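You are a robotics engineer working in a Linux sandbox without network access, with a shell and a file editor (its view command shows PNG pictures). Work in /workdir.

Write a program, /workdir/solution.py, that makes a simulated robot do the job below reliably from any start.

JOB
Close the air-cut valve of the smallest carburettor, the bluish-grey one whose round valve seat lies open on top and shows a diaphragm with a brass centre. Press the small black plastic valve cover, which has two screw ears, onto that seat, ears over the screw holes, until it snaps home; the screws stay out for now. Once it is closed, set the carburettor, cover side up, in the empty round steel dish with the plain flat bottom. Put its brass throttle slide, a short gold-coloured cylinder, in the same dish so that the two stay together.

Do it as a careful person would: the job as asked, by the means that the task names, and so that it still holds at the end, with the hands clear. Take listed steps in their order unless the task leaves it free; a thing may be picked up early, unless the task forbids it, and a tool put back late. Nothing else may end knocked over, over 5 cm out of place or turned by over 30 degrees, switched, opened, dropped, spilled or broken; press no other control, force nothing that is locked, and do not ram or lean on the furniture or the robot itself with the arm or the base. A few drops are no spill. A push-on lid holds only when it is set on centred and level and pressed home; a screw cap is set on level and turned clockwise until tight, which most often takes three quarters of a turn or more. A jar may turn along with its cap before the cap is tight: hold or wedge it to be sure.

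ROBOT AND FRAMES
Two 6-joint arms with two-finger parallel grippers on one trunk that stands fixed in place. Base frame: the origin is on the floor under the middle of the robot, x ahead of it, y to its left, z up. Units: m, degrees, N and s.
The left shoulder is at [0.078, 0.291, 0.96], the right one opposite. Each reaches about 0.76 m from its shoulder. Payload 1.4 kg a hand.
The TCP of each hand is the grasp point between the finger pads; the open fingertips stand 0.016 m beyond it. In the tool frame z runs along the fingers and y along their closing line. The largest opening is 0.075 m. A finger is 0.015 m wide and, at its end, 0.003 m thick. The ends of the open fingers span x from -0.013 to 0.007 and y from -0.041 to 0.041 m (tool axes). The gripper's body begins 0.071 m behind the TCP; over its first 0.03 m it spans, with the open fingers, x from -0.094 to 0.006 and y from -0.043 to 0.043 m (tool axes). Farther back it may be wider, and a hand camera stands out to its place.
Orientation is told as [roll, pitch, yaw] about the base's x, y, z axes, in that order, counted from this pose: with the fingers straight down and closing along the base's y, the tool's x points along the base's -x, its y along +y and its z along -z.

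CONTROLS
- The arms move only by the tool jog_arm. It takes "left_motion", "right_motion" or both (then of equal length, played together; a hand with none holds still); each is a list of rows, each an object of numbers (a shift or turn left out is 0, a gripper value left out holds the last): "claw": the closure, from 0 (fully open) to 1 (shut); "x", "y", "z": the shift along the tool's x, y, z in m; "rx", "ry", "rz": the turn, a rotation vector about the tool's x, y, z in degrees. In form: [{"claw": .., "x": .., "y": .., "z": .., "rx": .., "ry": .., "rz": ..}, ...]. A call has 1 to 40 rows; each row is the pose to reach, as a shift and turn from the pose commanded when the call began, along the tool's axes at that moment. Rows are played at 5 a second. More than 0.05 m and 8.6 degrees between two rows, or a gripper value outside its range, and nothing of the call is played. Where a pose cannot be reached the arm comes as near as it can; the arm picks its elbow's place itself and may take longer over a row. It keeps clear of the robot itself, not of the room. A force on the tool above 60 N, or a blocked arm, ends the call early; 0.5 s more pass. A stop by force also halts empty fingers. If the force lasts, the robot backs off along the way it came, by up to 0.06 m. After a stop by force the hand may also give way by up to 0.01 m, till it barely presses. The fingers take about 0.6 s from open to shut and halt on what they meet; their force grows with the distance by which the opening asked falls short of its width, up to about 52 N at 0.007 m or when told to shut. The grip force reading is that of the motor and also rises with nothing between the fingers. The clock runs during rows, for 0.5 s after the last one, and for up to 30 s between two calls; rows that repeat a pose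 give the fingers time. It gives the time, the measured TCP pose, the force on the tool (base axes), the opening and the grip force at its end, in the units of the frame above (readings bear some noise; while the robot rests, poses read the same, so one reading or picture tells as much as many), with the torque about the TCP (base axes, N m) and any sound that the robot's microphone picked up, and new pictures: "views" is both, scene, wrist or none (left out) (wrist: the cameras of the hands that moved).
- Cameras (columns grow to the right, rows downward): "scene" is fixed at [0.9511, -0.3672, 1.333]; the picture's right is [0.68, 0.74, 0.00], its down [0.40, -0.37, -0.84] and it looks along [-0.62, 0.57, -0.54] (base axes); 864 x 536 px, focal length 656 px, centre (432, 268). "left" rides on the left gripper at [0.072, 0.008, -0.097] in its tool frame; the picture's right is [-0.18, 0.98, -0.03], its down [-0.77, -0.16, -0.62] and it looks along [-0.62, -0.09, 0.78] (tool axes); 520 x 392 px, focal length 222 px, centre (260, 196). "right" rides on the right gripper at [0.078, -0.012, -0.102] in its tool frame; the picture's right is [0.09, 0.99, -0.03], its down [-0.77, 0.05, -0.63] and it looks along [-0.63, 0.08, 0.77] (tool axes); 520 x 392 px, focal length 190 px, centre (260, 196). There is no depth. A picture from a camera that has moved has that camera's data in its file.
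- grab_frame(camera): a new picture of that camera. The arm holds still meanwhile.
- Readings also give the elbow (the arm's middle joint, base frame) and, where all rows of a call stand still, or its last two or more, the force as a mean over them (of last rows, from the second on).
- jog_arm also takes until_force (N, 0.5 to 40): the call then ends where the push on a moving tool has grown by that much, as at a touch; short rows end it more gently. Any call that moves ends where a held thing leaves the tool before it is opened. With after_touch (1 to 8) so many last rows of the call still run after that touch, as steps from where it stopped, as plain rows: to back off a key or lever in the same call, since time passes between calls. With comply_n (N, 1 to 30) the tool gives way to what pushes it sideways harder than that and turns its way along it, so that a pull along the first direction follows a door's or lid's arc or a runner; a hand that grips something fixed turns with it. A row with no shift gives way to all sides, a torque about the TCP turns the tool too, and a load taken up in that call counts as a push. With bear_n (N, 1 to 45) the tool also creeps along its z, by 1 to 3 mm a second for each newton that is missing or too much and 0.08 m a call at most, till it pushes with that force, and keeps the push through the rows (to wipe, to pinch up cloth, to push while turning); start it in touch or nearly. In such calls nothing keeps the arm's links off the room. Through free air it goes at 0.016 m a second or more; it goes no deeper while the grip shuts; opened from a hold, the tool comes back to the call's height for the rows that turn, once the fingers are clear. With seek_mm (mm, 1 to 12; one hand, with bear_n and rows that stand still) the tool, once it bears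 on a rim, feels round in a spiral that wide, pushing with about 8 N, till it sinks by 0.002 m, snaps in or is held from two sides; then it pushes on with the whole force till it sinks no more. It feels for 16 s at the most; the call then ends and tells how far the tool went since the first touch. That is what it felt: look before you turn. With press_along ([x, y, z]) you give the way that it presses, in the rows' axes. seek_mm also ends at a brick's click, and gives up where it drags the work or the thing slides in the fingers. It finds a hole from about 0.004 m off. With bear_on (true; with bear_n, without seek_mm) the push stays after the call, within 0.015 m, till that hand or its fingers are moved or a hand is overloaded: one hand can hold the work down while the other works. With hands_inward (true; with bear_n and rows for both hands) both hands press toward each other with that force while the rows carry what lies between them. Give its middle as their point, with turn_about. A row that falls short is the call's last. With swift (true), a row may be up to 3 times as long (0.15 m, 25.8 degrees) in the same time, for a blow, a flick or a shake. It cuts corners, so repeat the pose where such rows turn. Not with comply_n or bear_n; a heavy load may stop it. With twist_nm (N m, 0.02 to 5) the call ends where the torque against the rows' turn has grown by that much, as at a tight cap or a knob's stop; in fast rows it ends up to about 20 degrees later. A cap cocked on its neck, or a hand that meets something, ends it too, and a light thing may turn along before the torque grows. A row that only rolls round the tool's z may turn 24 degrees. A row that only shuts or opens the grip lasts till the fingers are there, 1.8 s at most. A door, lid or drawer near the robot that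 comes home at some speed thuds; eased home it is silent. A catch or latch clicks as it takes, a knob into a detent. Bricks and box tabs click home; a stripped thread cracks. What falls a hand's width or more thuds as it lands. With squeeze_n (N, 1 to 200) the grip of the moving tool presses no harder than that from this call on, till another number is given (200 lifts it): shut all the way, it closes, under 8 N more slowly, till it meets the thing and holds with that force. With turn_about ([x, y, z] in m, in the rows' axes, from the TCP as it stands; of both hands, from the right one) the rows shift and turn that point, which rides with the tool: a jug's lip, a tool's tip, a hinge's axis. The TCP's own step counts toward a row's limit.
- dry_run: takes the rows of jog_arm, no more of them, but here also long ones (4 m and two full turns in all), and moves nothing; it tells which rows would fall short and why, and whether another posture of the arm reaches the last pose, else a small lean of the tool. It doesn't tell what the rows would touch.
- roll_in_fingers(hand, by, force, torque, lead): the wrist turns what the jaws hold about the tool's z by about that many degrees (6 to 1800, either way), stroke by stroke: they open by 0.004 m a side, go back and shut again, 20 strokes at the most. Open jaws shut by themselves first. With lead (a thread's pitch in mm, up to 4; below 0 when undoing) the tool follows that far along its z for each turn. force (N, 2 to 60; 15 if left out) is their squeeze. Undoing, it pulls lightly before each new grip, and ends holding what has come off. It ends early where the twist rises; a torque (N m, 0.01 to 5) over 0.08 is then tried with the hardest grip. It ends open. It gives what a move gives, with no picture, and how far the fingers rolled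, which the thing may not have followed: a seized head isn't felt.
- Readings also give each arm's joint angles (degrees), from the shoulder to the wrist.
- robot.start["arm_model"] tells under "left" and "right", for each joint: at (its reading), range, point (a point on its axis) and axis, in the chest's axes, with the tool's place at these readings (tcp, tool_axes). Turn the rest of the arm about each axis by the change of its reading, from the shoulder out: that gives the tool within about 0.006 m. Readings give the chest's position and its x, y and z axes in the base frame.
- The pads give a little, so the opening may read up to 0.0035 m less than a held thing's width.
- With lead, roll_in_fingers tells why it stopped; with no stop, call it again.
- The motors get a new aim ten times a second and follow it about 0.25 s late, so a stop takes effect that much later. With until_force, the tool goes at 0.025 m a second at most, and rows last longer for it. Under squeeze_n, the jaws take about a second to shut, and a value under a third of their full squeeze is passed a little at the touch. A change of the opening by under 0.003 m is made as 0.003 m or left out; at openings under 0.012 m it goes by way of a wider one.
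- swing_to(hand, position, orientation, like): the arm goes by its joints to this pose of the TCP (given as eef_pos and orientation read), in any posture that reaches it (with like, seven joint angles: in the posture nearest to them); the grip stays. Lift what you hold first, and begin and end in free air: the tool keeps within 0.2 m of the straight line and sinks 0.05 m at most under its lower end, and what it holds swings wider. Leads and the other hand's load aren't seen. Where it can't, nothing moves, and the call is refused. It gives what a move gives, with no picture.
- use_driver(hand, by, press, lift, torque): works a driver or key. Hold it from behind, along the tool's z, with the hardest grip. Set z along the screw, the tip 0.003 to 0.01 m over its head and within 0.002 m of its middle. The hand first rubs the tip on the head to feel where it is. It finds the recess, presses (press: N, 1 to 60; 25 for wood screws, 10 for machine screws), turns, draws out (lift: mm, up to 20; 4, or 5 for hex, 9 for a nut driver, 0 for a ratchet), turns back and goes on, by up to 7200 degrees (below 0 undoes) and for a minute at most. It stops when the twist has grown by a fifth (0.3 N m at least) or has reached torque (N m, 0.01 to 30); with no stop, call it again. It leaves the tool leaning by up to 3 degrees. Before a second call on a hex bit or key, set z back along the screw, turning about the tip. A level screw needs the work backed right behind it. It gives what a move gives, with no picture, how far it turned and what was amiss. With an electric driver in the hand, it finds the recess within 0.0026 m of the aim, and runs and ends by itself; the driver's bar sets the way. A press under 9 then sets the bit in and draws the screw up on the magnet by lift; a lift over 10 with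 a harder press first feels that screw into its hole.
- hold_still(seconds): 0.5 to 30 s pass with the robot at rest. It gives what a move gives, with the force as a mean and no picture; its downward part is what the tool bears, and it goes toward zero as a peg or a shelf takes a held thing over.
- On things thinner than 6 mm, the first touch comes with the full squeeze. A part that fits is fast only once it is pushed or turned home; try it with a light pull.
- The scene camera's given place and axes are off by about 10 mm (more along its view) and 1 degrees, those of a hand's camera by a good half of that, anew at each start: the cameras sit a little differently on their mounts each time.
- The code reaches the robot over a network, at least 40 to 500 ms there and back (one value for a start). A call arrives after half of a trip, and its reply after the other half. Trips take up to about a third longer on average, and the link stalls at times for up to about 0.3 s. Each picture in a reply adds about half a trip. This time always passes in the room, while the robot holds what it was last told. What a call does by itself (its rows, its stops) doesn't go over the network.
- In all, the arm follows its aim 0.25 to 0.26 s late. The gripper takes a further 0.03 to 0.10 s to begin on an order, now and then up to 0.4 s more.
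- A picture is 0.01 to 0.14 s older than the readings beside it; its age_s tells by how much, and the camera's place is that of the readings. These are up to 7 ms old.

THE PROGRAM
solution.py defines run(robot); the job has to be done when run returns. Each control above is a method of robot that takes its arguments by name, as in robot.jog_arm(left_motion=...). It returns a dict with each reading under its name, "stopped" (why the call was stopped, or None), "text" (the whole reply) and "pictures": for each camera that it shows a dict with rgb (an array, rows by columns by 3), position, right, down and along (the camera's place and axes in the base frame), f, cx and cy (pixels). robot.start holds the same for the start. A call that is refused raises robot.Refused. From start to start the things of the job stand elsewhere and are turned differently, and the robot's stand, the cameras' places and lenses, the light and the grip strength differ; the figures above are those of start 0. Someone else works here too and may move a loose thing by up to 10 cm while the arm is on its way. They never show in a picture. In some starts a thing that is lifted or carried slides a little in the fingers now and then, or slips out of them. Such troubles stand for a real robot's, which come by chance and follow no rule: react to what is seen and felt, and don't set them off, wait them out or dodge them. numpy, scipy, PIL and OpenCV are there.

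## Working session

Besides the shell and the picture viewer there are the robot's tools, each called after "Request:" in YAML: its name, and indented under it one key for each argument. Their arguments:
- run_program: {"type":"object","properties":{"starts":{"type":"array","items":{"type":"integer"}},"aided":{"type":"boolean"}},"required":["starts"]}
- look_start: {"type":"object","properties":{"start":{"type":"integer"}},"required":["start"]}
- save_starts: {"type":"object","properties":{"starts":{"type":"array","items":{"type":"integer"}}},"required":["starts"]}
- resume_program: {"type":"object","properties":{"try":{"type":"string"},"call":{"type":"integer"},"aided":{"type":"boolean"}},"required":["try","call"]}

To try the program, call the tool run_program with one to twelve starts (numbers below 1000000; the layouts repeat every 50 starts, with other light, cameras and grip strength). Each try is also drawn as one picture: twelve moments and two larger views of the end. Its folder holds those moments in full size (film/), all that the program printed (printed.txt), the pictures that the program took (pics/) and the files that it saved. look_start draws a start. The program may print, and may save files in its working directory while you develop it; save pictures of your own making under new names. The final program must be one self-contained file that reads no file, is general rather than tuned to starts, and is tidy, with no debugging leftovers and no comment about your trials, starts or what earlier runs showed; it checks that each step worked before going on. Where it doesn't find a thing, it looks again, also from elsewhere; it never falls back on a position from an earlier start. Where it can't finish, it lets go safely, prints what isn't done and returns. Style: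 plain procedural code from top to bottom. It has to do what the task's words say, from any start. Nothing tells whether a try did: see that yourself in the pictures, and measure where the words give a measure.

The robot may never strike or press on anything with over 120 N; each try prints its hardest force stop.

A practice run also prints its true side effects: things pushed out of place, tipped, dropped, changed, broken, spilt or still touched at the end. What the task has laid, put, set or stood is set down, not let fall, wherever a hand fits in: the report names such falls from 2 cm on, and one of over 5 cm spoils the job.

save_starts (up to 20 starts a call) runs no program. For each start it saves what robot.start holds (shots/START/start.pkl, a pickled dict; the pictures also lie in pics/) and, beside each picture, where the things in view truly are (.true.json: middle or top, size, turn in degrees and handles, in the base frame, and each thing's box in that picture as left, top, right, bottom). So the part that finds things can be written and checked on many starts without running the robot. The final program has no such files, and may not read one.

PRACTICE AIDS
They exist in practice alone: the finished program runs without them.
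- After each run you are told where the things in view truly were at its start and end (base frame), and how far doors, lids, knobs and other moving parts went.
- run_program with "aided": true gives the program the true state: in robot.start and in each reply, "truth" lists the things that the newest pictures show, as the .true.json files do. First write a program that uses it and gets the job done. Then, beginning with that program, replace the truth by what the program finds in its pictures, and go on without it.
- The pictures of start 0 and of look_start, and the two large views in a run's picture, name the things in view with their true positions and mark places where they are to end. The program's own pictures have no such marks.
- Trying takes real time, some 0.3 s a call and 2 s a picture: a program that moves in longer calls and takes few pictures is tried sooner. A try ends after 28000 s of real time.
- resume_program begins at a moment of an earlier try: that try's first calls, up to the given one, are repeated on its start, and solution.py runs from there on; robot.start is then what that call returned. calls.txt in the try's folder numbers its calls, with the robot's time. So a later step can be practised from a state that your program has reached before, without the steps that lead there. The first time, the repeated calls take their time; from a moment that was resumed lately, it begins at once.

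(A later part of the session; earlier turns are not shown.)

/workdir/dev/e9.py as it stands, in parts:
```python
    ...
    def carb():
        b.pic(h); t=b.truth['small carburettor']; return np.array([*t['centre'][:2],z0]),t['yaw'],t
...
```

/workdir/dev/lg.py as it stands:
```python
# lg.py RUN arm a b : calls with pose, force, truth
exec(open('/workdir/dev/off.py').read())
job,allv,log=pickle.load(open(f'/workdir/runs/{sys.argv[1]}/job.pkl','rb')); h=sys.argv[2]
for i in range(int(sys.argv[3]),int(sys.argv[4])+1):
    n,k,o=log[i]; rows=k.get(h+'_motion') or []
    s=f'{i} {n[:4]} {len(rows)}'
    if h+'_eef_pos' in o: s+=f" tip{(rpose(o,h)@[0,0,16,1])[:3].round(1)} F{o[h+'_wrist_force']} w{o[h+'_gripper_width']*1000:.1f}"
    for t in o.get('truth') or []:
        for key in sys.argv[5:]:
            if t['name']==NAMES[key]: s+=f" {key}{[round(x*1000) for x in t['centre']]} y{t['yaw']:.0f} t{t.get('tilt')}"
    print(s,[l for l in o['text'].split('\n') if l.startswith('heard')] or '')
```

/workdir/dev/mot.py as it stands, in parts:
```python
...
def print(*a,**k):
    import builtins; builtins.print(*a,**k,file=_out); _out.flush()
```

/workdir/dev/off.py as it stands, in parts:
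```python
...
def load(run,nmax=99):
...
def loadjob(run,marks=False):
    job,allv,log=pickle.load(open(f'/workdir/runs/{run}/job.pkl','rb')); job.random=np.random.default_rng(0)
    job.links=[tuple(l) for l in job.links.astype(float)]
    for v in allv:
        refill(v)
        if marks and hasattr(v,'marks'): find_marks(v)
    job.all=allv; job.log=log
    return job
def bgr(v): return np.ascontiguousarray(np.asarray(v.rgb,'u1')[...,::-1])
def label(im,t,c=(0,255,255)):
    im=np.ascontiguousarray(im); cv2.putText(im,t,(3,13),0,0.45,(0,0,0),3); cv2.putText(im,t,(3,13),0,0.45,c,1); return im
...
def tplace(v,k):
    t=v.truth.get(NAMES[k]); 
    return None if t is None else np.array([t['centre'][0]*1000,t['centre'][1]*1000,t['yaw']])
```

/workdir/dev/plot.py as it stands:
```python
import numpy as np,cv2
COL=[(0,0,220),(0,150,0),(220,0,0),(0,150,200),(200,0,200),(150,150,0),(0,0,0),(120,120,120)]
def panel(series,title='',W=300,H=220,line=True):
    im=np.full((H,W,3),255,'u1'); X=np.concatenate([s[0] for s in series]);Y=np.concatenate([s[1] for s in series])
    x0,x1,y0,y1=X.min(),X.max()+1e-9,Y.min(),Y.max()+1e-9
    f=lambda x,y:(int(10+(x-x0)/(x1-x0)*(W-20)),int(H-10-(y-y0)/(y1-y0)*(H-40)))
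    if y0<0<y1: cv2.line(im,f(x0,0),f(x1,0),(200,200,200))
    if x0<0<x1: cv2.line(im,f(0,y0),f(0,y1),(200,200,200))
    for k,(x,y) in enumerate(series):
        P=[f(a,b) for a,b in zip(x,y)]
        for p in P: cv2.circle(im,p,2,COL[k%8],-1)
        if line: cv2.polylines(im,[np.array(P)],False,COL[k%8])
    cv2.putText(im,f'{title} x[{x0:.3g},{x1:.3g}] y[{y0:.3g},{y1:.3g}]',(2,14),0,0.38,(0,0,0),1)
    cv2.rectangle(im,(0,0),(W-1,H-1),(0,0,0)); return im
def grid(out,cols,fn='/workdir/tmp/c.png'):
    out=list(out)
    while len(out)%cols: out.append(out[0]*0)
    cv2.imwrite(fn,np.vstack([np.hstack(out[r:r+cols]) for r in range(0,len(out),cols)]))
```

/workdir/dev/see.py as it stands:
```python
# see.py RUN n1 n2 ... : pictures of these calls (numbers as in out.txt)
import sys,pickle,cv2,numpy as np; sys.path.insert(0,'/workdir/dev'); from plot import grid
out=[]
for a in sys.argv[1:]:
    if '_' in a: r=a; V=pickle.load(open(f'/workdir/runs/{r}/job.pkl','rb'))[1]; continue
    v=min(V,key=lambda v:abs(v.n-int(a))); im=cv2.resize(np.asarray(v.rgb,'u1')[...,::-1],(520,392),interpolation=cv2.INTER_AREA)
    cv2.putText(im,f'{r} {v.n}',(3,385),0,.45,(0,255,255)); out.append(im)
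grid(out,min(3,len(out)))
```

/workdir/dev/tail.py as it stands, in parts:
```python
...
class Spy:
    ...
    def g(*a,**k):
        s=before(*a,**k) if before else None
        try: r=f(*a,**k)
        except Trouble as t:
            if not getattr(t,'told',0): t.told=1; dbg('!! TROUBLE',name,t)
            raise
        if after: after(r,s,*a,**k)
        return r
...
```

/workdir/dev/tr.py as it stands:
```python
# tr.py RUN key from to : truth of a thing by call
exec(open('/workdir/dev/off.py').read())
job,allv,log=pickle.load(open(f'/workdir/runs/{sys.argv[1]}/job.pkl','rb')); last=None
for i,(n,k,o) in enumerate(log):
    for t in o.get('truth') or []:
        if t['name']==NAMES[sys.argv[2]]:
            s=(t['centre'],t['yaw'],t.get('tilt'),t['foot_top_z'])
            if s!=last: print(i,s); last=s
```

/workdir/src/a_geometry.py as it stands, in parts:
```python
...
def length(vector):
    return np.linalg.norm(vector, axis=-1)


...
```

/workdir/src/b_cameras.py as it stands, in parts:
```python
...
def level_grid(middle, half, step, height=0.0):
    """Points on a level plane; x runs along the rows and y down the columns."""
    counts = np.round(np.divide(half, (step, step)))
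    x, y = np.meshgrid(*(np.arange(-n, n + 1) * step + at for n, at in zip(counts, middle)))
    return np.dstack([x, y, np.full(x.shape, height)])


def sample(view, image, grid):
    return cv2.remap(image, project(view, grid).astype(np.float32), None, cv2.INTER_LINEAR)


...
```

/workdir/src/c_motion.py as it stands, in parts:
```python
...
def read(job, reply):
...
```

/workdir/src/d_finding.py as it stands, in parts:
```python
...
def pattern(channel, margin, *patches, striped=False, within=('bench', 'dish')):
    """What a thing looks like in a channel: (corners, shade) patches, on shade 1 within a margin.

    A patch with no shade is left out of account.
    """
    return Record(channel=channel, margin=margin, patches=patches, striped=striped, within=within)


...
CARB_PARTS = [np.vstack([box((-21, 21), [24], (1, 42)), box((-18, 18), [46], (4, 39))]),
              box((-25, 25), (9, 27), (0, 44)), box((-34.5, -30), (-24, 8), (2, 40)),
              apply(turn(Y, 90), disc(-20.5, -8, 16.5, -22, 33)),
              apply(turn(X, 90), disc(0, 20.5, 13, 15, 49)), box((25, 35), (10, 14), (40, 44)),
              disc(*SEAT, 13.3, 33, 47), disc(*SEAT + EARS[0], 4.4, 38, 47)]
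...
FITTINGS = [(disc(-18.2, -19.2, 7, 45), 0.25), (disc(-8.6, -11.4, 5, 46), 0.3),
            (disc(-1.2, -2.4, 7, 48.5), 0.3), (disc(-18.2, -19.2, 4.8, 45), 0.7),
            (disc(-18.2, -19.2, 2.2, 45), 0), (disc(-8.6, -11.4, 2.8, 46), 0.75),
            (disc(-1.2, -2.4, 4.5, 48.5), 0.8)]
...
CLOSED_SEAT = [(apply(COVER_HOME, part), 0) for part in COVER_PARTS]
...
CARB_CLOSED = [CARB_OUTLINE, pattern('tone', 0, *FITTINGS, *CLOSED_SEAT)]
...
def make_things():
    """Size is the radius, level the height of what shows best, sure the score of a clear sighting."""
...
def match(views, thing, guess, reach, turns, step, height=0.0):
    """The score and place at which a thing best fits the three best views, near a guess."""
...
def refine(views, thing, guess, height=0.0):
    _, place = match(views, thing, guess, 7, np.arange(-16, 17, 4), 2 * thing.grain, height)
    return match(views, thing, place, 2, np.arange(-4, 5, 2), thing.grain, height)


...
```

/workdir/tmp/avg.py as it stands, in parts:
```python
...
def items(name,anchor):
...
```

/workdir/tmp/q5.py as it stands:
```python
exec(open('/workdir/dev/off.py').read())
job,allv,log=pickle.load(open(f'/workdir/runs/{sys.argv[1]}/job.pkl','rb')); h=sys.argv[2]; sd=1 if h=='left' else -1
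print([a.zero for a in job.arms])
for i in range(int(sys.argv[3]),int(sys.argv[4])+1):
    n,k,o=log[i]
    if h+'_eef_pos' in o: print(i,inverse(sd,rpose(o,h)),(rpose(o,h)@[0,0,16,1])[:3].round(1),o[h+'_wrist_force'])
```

```bash
cd /workdir && python dev/lg.py 022_start18 right 114 121 carb dish | cut -c1-150; for s in 0 7 17 18 25 36 3; do echo == $s; grep -h "  press\|in hand\|TROUBLE\|PICK cover.*w24\|DRAG" -A1 runs/022_start$s/out.txt | grep -v "^--\|inspect\|let_go"| cut -c1-110; done
```

```text
114 jog_ 15 tip[689.4  20.3 802.5] F[-9.9, -5.3, 1.6] w74.7 carb[704, 27, 808] y100 t0 dish[605, 212, 805] y-178 t0 
115 jog_ 1 tip[689.5  20.1 802.3] F[0.6, 0.1, 1.6] w49.8 carb[705, 24, 808] y101 t0 dish[605, 212, 805] y-178 t0 
116 jog_ 14 tip[686.8  20.1 854.3] F[-1.3, -0.6, -3.6] w49.8 carb[706, 21, 854] y101 t1 dish[605, 212, 805] y-178 t0 
117 jog_ 33 tip[487.1 243.1 852.4] F[-12.1, -13.1, -3.7] w49.8 carb[489, 261, 852] y157 t6 dish[546, 264, 805] y-178 t0 
118 jog_ 5 tip[486.6 244.5 849.8] F[-4.0, -5.5, -2.4] w49.8 carb[489, 262, 850] y157 t5 dish[546, 264, 805] y-178 t0 
119 jog_ 5 tip[487.2 245.  852.2] F[-0.2, 0.3, -2.0] w49.8 carb[489, 263, 852] y157 t5 dish[546, 264, 805] y-178 t0 
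120 jog_ 11 tip[496.2 256.3 847.2] F[3.4, 3.8, 2.1] w49.8 carb[496, 275, 850] y158 t1 dish[546, 264, 805] y-178 t0 
121 jog_ 12 tip[492.7 255.6 838.6] F[-0.5, -0.6, 1.8] w49.8 carb[492, 276, 842] y159 t0 dish[541, 264, 814] y-177 t13 
== 0
108 DRAG to (606.7 -9.7 146.2)
108 PICK ettor left w33 h175 l45
197 PICK cover left w24 h116 l20
200  confirm cover 0.88 (-0.6 0.1 0.0) jump (0.7 -0.2 0.5) n164
217  in hand 0.69 (-0.6 1.0 -0.0 -0.0 -0.0 -1.3) w24.0
219  confirm ettor 0.71 (0.0 0.3 0.0) jump (-0.3 -0.2 0.2) n299
227   press 1.5 (0.4 -0.5 -0.4 -0.1 0.1 0.1) bend48 True
228   press 4 (0.5 -0.4 -0.9 -0.1 -0.1 0.1) bend48 True
== 7
157 PICK cover left w24 h-64 l0
160  confirm cover 0.88 (0.2 0.1 0.6) jump (0.1 -0.3 0.4) n146
171  in hand 0.71 (-0.2 0.3 -0.0 -0.0 -0.0 0.6) w24.1
173  confirm ettor 0.73 (-0.1 0.2 0.2) jump (0.4 -0.7 0.6) n368
182   press 1.5 (-0.6 -0.3 -0.2 -0.1 0.0 0.0) bend60 True
183   press 4 (-0.6 -0.7 -0.6 -0.2 -0.0 0.0) bend61 True
== 17
90 DRAG to (676.2 -272.9 141.1)
90 PICK ettor right w33 h-165 l58
178 PICK cover left w24 h116 l0
181  confirm cover 0.91 (-0.1 -0.0 -0.2) jump (2.1 0.0 1.0) n413
198 !! TROUBLE pick the fingers missed the valve cover
217 PICK cover left w24 h-64 l10
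222  confirm cover 0.92 (0.1 0.6 -0.2) jump (-1.0 -0.9 -0.4) n392
243  in hand 0.70 (0.2 -0.8 -0.0 0.0 -0.0 1.4) w24.0
245  confirm ettor 0.72 (-0.1 -0.1 -0.0) jump (1.5 -1.3 0.8) n336
249   press 1.5 (-0.4 0.7 -0.3 0.1 0.1 -0.1) bend52 True
250   press 4 (-0.2 0.8 -0.8 0.2 -0.0 -0.2) bend52 True
== 18
135 !! TROUBLE set_down something is in the way of the carburettor
142  set_down (714.5 30.9 100.8) z0 from z48 load3.3 w49.8
155 !! TROUBLE set_down something is in the way of the carburettor
211 DRAG to (693.2 68.5 100.1)
211 PICK ettor left w43 h-104 l58
292 PICK cover left w24 h-64 l10
295  confirm cover 0.89 (0.1 0.1 -0.5) jump (-1.3 -0.1 -0.5) n283
310  in hand 0.71 (0.3 -1.0 0.0 0.0 0.0 2.5) w23.7
312  confirm ettor 0.72 (-0.1 -0.0 -0.2) jump (-0.5 -0.4 0.5) n384
328   press 1.5 (0.0 -0.3 -0.7 0.0 -0.1 -0.1) bend48 True
329   press 4 (-0.0 -0.2 -1.0 0.1 0.0 -0.2) bend48 True
453 !! TROUBLE set_down something is in the way of the throttle slide
457  set_down (501.2 133.1 166.6) z0 from z71 load0.0 w36.3
== 25
165 PICK cover left w24 h-64 l0
168  confirm cover 0.89 (-0.2 -0.7 1.2) jump (0.6 -0.5 -0.2) n375
186  in hand 0.71 (-0.6 0.6 -0.0 -0.0 -0.0 0.8) w24.2
188  confirm ettor 0.74 (0.2 -0.5 0.9) jump (0.1 0.2 0.4) n408
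197   press 1.5 (-0.3 -0.3 0.3 -0.1 0.1 0.2) bend60 True
198   press 4 (-0.1 -0.2 -0.1 -0.1 0.1 0.1) bend60 True
214 !! TROUBLE pick the carburettor seems to have been moved
== 36
99 DRAG to (634.0 -99.7 165.4)
99 PICK ettor right w33 h-165 l52
112 !! TROUBLE move stopped in row 18 (right hand): the held thing left the tool; the commanded pose is now th
138 DRAG to (621.0 -58.6 161.4)
138 PICK ettor right w33 h-165 l52
163 !! TROUBLE pick the carburettor seems to have been moved
245 PICK cover right w24 h116 l0
248  confirm cover 0.92 (0.4 -0.5 -0.6) jump (0.0 0.0 -0.0) n0
261  in hand 0.68 (-0.5 0.3 -0.0 -0.0 0.0 0.4) w24.4
263  confirm ettor 0.69 (-0.2 0.6 -0.1) jump (0.0 0.0 -0.0) n0
266   press 1.5 (-0.1 0.3 -0.6 0.1 0.0 -0.1) bend56 True
267   press 4 (-0.3 0.8 -1.1 0.1 0.0 -0.1) bend56 True
308 !! TROUBLE set_down something is in the way of the carburettor
313  set_down (511.4 -366.1 138.7) z0 from z17 load1.5 w49.7
328 !! TROUBLE set_down something is in the way of the carburettor
== 3
160 PICK cover right w24 h116 l0
163  confirm cover 0.88 (0.3 -0.5 -0.3) jump (-0.3 0.0 0.0) n0
177  in hand 0.66 (-0.3 -0.6 -0.0 0.0 -0.0 0.6) w24.2
179  confirm ettor 0.63 (0.0 -0.6 0.2) jump (-0.1 -0.4 0.0) n275
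195   press 1.5 (-1.0 -0.6 -0.4 -0.1 0.1 -0.1) bend59 True
196   press 4 (-1.3 -0.2 -0.8 0.0 0.2 -0.1) bend59 True
214 !! TROUBLE pick the carburettor seems to have been moved
308 DRAG to (767.9 133.7 -162.9)
308 PICK ettor left w33 h165 l63
312 !! TROUBLE pick the carburettor seems to have been moved
327 DRAG to (774.1 88.1 -157.7)
327 PICK ettor left w33 h135 l63
353 !! TROUBLE pick the fingers missed the carburettor
405 DRAG to (791.9 243.4 -119.8)
405 PICK ettor left w33 h115 l63
409 !! TROUBLE pick the carburettor seems to have been moved
412 cpu 182.68088837 sim 1176.8
```

```bash
cd /workdir && python dev/tr.py 022_start18 dish | head -3; python dev/lg.py 022_start18 right 108 113 | cut -c1-100;  python dev/lg.py 022_start36 right 110 113 carb | cut -c1-150; grep -n "confirm ettor" runs/022_start{25,36}/out.txt | grep " 214\|:214\|:163"; sed -n '/PICK ettor/,$p' runs/022_start36/out.txt | awk '$1>275 && $1<345' | cut -c1-120;  python dev/lg.py 022_start36 right 292 312 carb | cut -c1-150; grep -A3 "^181" runs/022_start17/out.txt
```

```text
0 ([0.614, 0.162, 0.805], -179.0, 0, [0.784, 0.826])
89 ([0.605, 0.212, 0.805], -178.0, 0, [0.784, 0.826])
117 ([0.546, 0.264, 0.805], -178.0, 0, [0.784, 0.826])
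108 jog_ 31 tip[642.2  14.  855.6] F[-7.7, -6.1, 1.0] w74.7 
109 grab 0 
110 grab 0 
111 jog_ 1 tip[642.2  13.9 855.5] F[-5.8, -4.2, 1.2] w74.7 
112 jog_ 7 tip[641.9  14.2 832. ] F[-0.1, -1.2, 2.3] w74.7 
113 jog_ 6 tip[659.9  12.9 820.2] F[-6.8, -4.5, 0.9] w74.7 
110 jog_ 15 tip[662.6 -18.7 834.5] F[-7.1, -3.8, 0.7] w55.6 carb[674, -55, 810] y-173 t0 
111 jog_ 1 tip[663.1 -19.  834.3] F[2.6, 1.9, 1.1] w38.2 carb[673, -53, 811] y-174 t0 
112 jog_ 40 tip[655.7 -26.5 838.7] F[-2.9, -1.9, 0.3] w25.9 carb[667, -63, 811] y-171 t0 
113 jog_ 1 tip[655.8 -26.7 838.9] F[-4.1, -2.3, -0.1] w33.9 carb[667, -63, 810] y-171 t0 
runs/022_start25/out.txt:31:214  confirm ettor 0.69 (3.4 7.3 1.7) 0.59 (0.6 0.1 -1.0) jump (0.8 -0.9 -0.4) n33
runs/022_start36/out.txt:24:163  confirm ettor 0.37 (3.3 9.0 3.6) 0.26 (3.8 -8.2 -16.7) jump (0.0 0.0 0.1) n0
277 inspect dish 0.64 (687 129 -55) moved 0.1
283 inspect ettor* 0.73 (511 -366 138) moved 1.3
283 PICK ettor right w49 h-90 l35
287  confirm ettor 0.66 (2.8 2.1 1.9) 0.00 (5.0 0.0 8.0) jump (-0.0 -0.0 0.0) n0
293  held (0.1 -0.2 1.0 0.1 0.0 0.1) w49.7 bend83
297  set_down (536.0 -160.0 48.6) z0 from z16 load3.2 w49.7
308 !! TROUBLE set_down something is in the way of the carburettor
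313  set_down (511.4 -366.1 138.7) z0 from z17 load1.5 w49.7
328 !! TROUBLE set_down something is in the way of the carburettor
328  let_go w49.7 (-4.2 -8.4 13.2 -2.6 0.8 0.4)
338 inspect dish 0.67 (687 130 -75) moved 0.8
344 inspect ettor* 0.72 (525 -366 138) moved 13.9
292 jog_ 4 tip[ 498.8 -383.9  801.6] F[1.3, -0.9, -0.3] w74.4 carb[512, -363, 810] y139 t0 
293 jog_ 1 tip[ 498.8 -384.3  801.6] F[1.2, -0.4, 0.3] w49.7 carb[513, -364, 811] y139 t0 
294 jog_ 7 tip[ 496.4 -383.   816.6] F[1.2, -0.2, -6.0] w49.7 carb[510, -363, 825] y139 t1 
295 jog_ 4 tip[ 497.9 -384.8  819.5] F[0.3, -0.7, -5.2] w49.7 carb[512, -363, 828] y139 t0 
296 jog_ 40 tip[ 508.3 -153.3  821.6] F[-8.6, -6.0, -3.6] w49.7 carb[530, -171, 820] y54 t11 
297 jog_ 4 tip[ 512.5 -136.9  823. ] F[-5.6, -3.8, -3.2] w49.7 carb[533, -157, 821] y49 t11 
298 jog_ 4 tip[ 513.6 -139.9  822.6] F[-4.4, -2.8, -2.5] w49.7 carb[534, -157, 821] y49 t11 
299 jog_ 5 tip[ 516.8 -138.2  820.2] F[-2.8, -1.8, -0.4] w49.7 carb[537, -156, 819] y49 t11 
300 jog_ 5 tip[ 518.4 -138.8  819.9] F[-1.9, 0.0, -0.8] w49.7 carb[539, -156, 819] y49 t11 
301 jog_ 5 tip[ 519.9 -138.2  819.6] F[2.3, 1.4, 0.6] w49.7 carb[540, -156, 819] y49 t10 
302 jog_ 5 tip[ 520.2 -138.5  819.2] F[0.3, 1.0, 0.4] w49.7 carb[541, -157, 819] y49 t10 
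303 jog_ 5 tip[ 520.2 -137.7  818.9] F[1.8, 0.6, -0.3] w49.7 carb[541, -157, 818] y49 t10 
304 jog_ 5 tip[ 519.3 -136.7  818.4] F[-0.7, -0.2, -0.3] w49.7 carb[540, -157, 818] y49 t9 
305 jog_ 5 tip[ 519.4 -139.4  818.6] F[2.4, 2.0, 0.1] w49.7 carb[540, -158, 818] y49 t9 
306 jog_ 4 tip[ 519.9 -139.4  818.2] F[-1.5, -0.9, -0.8] w49.7 carb[540, -158, 818] y49 t9 
307 jog_ 4 tip[ 519.3 -139.3  818.1] F[-3.4, -0.5, -0.4] w49.7 carb[540, -158, 818] y49 t9 
308 jog_ 9 tip[ 522.4 -139.9  816.4] F[-3.1, -1.1, 3.4] w49.7 carb[543, -158, 817] y48 t9 
309 jog_ 8 tip[ 520.1 -140.2  828.4] F[-5.0, -2.7, -4.5] w49.7 carb[540, -158, 827] y49 t11 
310 jog_ 5 tip[ 519.1 -140.5  823.6] F[-4.0, -1.6, 0.0] w49.7 carb[539, -158, 821] y49 t13 
311 jog_ 4 tip[ 519.9 -140.8  823.5] F[-4.6, -1.2, -0.7] w49.7 carb[540, -158, 821] y49 t13 
312 jog_ 40 tip[ 494.7 -373.5  818.7] F[-3.9, 2.9, -0.5] w49.7 carb[509, -354, 820] y135 t12 
181  confirm cover 0.91 (-0.1 -0.0 -0.2) jump (2.1 0.0 1.0) n413
195  let_go w0.0 
198 !! TROUBLE pick the fingers missed the valve cover
205 inspect dish 0.63 (693 -44 -14) moved 0.8
```

```bash
cd /workdir && python dev/lg.py 022_start17 left 188 196 cover | cut -c1-150; python dev/lg.py 022_start17 left 232 238 cover | cut -c1-150; grep "held" runs/022_start17/out.txt; python tmp/q5.py 022_start17 left 194 194; python dev/see.py 022_start17 181 222 243
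```

```text
188 jog_ 4 tip[470.4  15.  793.6] F[-2.7, 1.6, 0.3] w40.8 cover[477, 29, 788] y-45 t0 
189 jog_ 4 tip[471.1  13.2 793.8] F[0.8, 0.1, 0.6] w40.8 cover[477, 29, 788] y-45 t0 
190 jog_ 4 tip[469.   14.5 791.1] F[1.0, -1.0, 0.2] w40.8 cover[477, 29, 788] y-45 t0 
191 jog_ 4 tip[469.3  14.8 792.9] F[0.6, -0.6, -1.3] w40.8 cover[477, 29, 788] y-45 t0 
192 jog_ 4 tip[471.9  13.8 794.2] F[-2.9, 0.6, -1.0] w40.8 cover[477, 29, 788] y-45 t0 
193 jog_ 4 tip[469.2  14.6 793.7] F[-2.7, 0.4, -0.2] w40.8 cover[477, 29, 788] y-45 t0 
194 jog_ 4 tip[471.3  14.1 794.6] F[2.9, -0.8, 0.4] w40.8 cover[477, 29, 788] y-45 t0 
195 jog_ 1 tip[475.1  11.3 803.1] F[-0.5, 0.0, 1.8] w0.0 cover[475, 29, 788] y-42 t0 
196 jog_ 1 tip[473.3  12.4 798.9] F[-1.6, 0.6, 1.4] w41.1 cover[475, 29, 788] y-42 t0 
232 jog_ 4 tip[473.4  10.1 793.4] F[-3.2, 2.1, 0.0] w41.1 cover[475, 29, 788] y-42 t0 
233 jog_ 4 tip[471.5  11.7 792.2] F[-4.0, 2.2, -0.2] w41.1 cover[475, 29, 788] y-42 t0 
234 jog_ 4 tip[473.4   9.8 794.3] F[-2.9, 2.3, -1.1] w41.1 cover[475, 29, 788] y-42 t0 
235 jog_ 4 tip[471.7  10.2 793. ] F[1.9, -1.3, 0.8] w41.1 cover[475, 29, 788] y-42 t0 
236 jog_ 4 tip[472.8  10.7 792.7] F[-0.7, 1.0, 0.4] w41.1 cover[475, 29, 788] y-42 t0 
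237 jog_ 1 tip[472.3  11.1 793. ] F[-3.8, 2.2, -0.8] w24.0 cover[473, 30, 788] y-42 t0 
238 jog_ 16 tip[473.8  12.6 854.7] F[-1.7, 0.7, -1.9] w24.0 cover[474, 30, 849] y-42 t0 
102  held (-0.4 -0.3 -1.3 -0.3 0.4 0.3) w39.3 bend45
125  held (0.1 0.0 -0.4 -0.1 -0.0 0.1) w49.8 bend46
156  held (0.1 -1.2 0.0 -0.2 0.1 -0.1) w24.3 bend46
237  held (0.1 0.1 -1.0 0.1 -0.4 -0.3) w24.0 bend49
274  held (-0.0 0.2 -0.5 -0.1 0.0 -0.0) w49.8 bend71
307  held (-0.4 0.1 -0.3 0.1 0.0 0.2) w15.9 bend82
[array([-0.22,  0.7 , -2.28,  6.22, -1.41, -2.02]), array([-0.08,  0.72,  0.25, -1.18, -1.4 ,  3.31])]
194 [-29.06  52.6   54.13  54.93   2.12 -98.94] [471.3  14.1 794.6] [2.9, -0.8, 0.4]
```

```bash
cd /workdir && cat > tmp/q9.py <<'E'
exec(open('/workdir/dev/off.py').read())
import re
EO=pattern('edges',10,*((p,2) for p in CARB_PARTS)); TO=pattern('tone',12,*((p,0) for p in CARB_PARTS)); TO6=pattern('tone',6,*((p,0) for p in CARB_PARTS))
out=[]
for r in sys.argv[1:]:
    job=loadjob(r); job.things=make_things(); job.dish,job.carb,job.cover,job.slide=job.things
    L=re.findall(r'(\d+) inspect (\w+)\*? (\S+) \((\S+) (\S+) (\S+)\)',open(f'runs/{r}/out.txt').read()); cnt=0
    for n,k,s,*p in L:
        V=[v for v in job.all if v.n<=int(n)][-2:]; p=np.array(p,float)
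        if k=='dish': job.dish.place=p; off=p-tplace(V[-1],'dish'); off[2]=0
        if k=='ettor' and length((tplace(V[-1],'dish')-tplace(V[-1],'carb'))[:2])<50:
            t=tplace(V[-1],'carb')+off; o=[]; cnt+=1
            if cnt==1 and r[-2:] not in('t3',): continue
            for m in ([CARB_CLOSED[1]],[EO,CARB_CLOSED[1]],[TO,CARB_CLOSED[1]],[TO,EO,CARB_CLOSED[1]]):
                job.carb.looks=m; s2,q=refine(V,job.carb,t,14)
                _,f=match(V,job.carb,t,29,np.arange(36,325,12),2,14); s3,f=refine(V,job.carb,f,14)
                o.append('%.2f/%.2f e%.0f'%(s2,s3,length(q-t)))
            print(r[4:],n,*o,sep='  ',flush=True); out.append(label(sample(V[0],bgr(V[0]),level_grid(job.dish.place,90,0.7,50)),r[4:]+' '+n))
grid(out[:10],5)
E
python tmp/q9.py 022_start{3,18,0,7,17,25,36}
```

```text
start3  267  0.72/0.61 e3  0.55/0.45 e3  0.50/0.42 e4  0.46/0.39 e3
start3  304  0.70/0.75 e2  0.48/0.47 e2  0.55/0.48 e2  0.45/0.41 e3
start3  323  0.75/0.66 e2  0.53/0.43 e2  0.54/0.44 e2  0.46/0.42 e2
start3  364  0.68/0.73 e2  0.49/0.49 e3  0.57/0.48 e1  0.48/0.42 e1
start3  401  0.65/0.77 e2  0.48/0.48 e2  0.56/0.48 e2  0.47/0.40 e2
start18  418  0.71/0.58 e1  0.60/0.44 e1  0.46/0.37 e1  0.47/0.35 e1
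start18  474  0.77/0.63 e2  0.62/0.48 e2  0.51/0.40 e2  0.50/0.33 e2
start18  506  0.66/0.62 e1  0.54/0.36 e2  0.47/0.40 e2  0.46/0.30 e2
start0  307  0.78/0.62 e2  0.61/0.49 e2  0.51/0.45 e2  0.49/0.38 e2
start0  345  0.78/0.68 e1  0.59/0.45 e1  0.53/0.42 e1  0.48/0.38 e1
start7  260  0.80/0.61 e3  0.59/0.48 e2  0.47/0.49 e3  0.44/0.42 e2
start17  332  0.78/0.60 e1  0.55/0.37 e1  0.58/0.43 e1  0.49/0.34 e1
start25  298  0.77/0.71 e2  0.62/0.52 e3  0.59/0.50 e2  0.55/0.44 e2
start36  452  0.81/0.69 e1  0.63/0.49 e1  0.54/0.48 e1  0.51/0.42 e1
```

View /workdir/tmp/c.png

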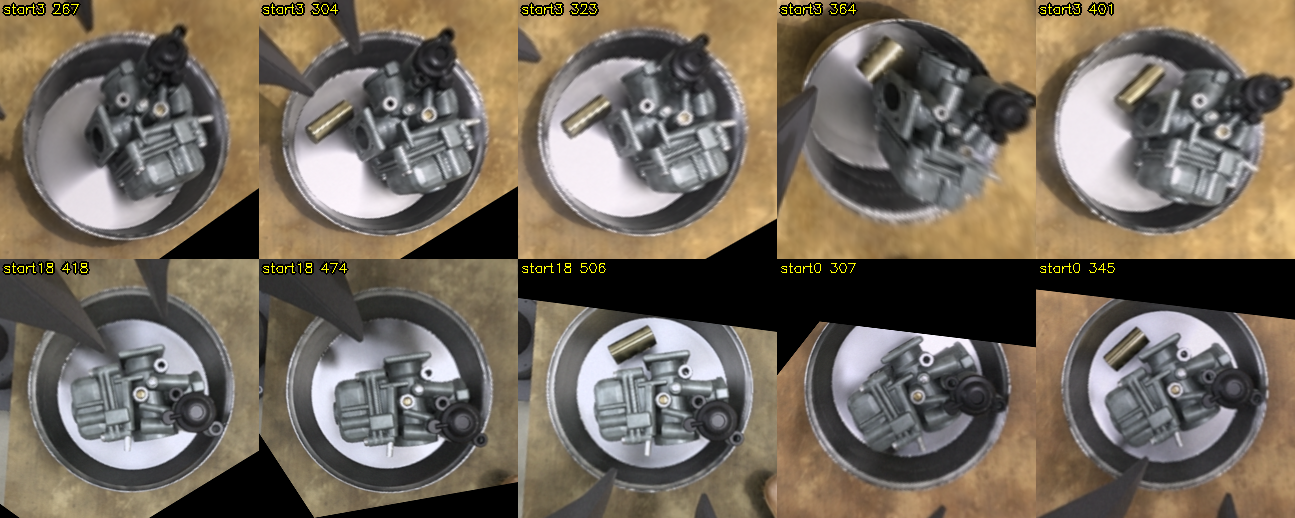

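```bash
cd /workdir && sed -i 's/for m in (\[CARB_CLOSED\[1\]\].*/for m in ([F],[F,CARB_CLOSED[1]],[EO,F,CARB_CLOSED[1]]):/; s/^out=\[\]/out=[]; F=pattern("tone",0,*FITTINGS)/; s/o.append(.%.2f\/%.2f e%.0f.%(s2,s3,length(q-t)))/g=recognise(job,V,job.carb,t+(7,-6,5))[1]-t; o.append("%.2f\/%.2f e%.0f g%.0f"%(s2,s3,length(q-t),length(wrap(g))))/' tmp/q9.py && python tmp/q9.py 022_start{3,18,0,7,25}
```

```text
start3  267  0.48/0.54 e17 g85  0.62/0.44 e3 g112  0.54/0.41 e3 g57
start3  304  0.59/0.54 e2 g86  0.63/0.58 e2 g104  0.51/0.36 e2 g126
start3  323  0.38/0.56 e16 g92  0.53/0.47 e2 g111  0.45/0.39 e2 g20
start3  364  0.36/0.50 e20 g83  0.46/0.63 e2 g101  0.40/0.47 e2 g101
start3  401  0.50/0.58 e20 g80  0.53/0.51 e1 g113  0.46/0.34 e1 g119
start18  418  0.64/0.54 e1 g94  0.68/0.44 e0 g74  0.62/0.31 e0 g1
start18  474  0.60/0.46 e2 g55  0.68/0.46 e2 g62  0.61/0.36 e2 g2
start18  506  0.59/0.51 e2 g104  0.62/0.44 e2 g32  0.56/0.34 e2 g2
start0  307  0.66/0.55 e2 g58  0.71/0.38 e2 g1  0.63/0.39 e2 g2
start0  345  0.60/0.51 e1 g68  0.69/0.47 e1 g82  0.59/0.32 e1 g1
start7  260  0.62/0.54 e2 g84  0.71/0.44 e3 g24  0.60/0.39 e2 g24
start25  298  0.56/0.37 e2 g154  0.67/0.51 e2 g69  0.60/0.39 e2 g2
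```

```bash
cd /workdir && cat > tmp/q10.py <<'E'
exec(open('/workdir/dev/off.py').read())
import re
P=dict(E=pattern('edges',12,*((p,2) for p in CARB_PARTS)),T=pattern('tone',12,*((p,0) for p in CARB_PARTS)),F=pattern('tone',0,*FITTINGS),C=CARB_CLOSED[1],
 B=pattern('tone',0,*((p,0.45) for p in CARB_PARTS),*FITTINGS,*CLOSED_SEAT), K=pattern('tone',5,*CLOSED_SEAT),
 A=pattern('tone',4,*((p,0.45) for p in CARB_PARTS),*FITTINGS,*CLOSED_SEAT))
_peak=peak; VOL=[]
def peak(s): VOL.append(s); return _peak(s)
D=[]
for r in sys.argv[1:]:
    job=loadjob(r); job.things=make_things(); job.dish,job.carb,job.cover,job.slide=job.things
    L=re.findall(r'(\d+) inspect (\w+)\*? (\S+) \((\S+) (\S+) (\S+)\)',open(f'runs/{r}/out.txt').read()); cnt=0
    for n,k,s,*p in L:
        V=[v for v in job.all if v.n<=int(n)][-2:]; p=np.array(p,float)
        if k=='dish' and float(s)>.42: job.dish.place=p; off=p-tplace(V[-1],'dish'); off[2]=0
        if k=='ettor' and length((tplace(V[-1],'dish')-tplace(V[-1],'carb'))[:2])<50:
            t=tplace(V[-1],'carb')+off; d={}
            for a,m in P.items():
                job.carb.looks=[m]; match(V,job.carb,np.r_[job.dish.place[:2],t[2]+3],36,np.arange(-180,180,8),1.5,14); d[a]=VOL.pop()
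            D.append((r[4:]+' '+n,t[:2]-job.dish.place[:2],d))
pickle.dump(D,open('tmp/vol.pkl','wb'))
E
python tmp/q10.py 022_start{3,18,0,7,25,17,36} 021_start{1,11,15,20}
cat > tmp/q11.py <<'E'
import pickle,numpy as np,itertools
D=pickle.load(open('/workdir/tmp/vol.pkl','rb')); a,y,x=np.meshgrid(np.arange(-180,180,8)+3,*[np.arange(-24,25)*1.5]*2,indexing='ij'); R=[]
for n in (1,2,3):
  for c in itertools.combinations('ETFCBKA',n):
    m=[]
    for name,t,d in D:
        s=sum(d[k] for k in c)/n; near=(abs(a)<20)&(np.hypot(x-t[0],y-t[1])<10); m.append((s[near&(abs(a)<9)].max(),s[~near].max()))
    m=np.array(m); g=np.sort(m[:,0]-m[:,1]); R.append((g[:4].mean(),''.join(c),g[:4].round(2),m[:,0].min().round(2),np.median(m[:,0]).round(2),m[:,1].max().round(2)))
for r in sorted(R,key=lambda r:-r[0])[:8]+[r for r in R if len(r[1])==1]: print(*r[1:])
print(len(D))
E
python tmp/q11.py
```

```text
EC [0.06 0.06 0.07 0.08] 0.47 0.62 0.54
ECB [0.03 0.04 0.04 0.06] 0.44 0.61 0.55
ECK [0.03 0.04 0.04 0.05] 0.51 0.57 0.53
EFC [-0.01  0.    0.05  0.07] 0.4 0.57 0.47
CBK [0.02 0.02 0.03 0.04] 0.53 0.62 0.6
ETC [0.01 0.03 0.03 0.03] 0.44 0.48 0.46
FCK [0.01 0.01 0.02 0.02] 0.49 0.57 0.56
TCB [0.   0.01 0.01 0.01] 0.45 0.52 0.53
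E [-0.03 -0.03 -0.01 -0.01] 0.39 0.51 0.55
T [-0.28 -0.21 -0.21 -0.21] 0.27 0.35 0.58
F [-0.3  -0.3  -0.25 -0.23] 0.3 0.49 0.69
C [-0.05 -0.04 -0.02 -0.02] 0.57 0.74 0.76
B [-0.18 -0.16 -0.11 -0.08] 0.39 0.61 0.62
K [-0.03 -0.02 -0.01 -0.01] 0.46 0.56 0.71
A [-0.04 -0.03 -0.03 -0.03] 0.39 0.49 0.5
29
```

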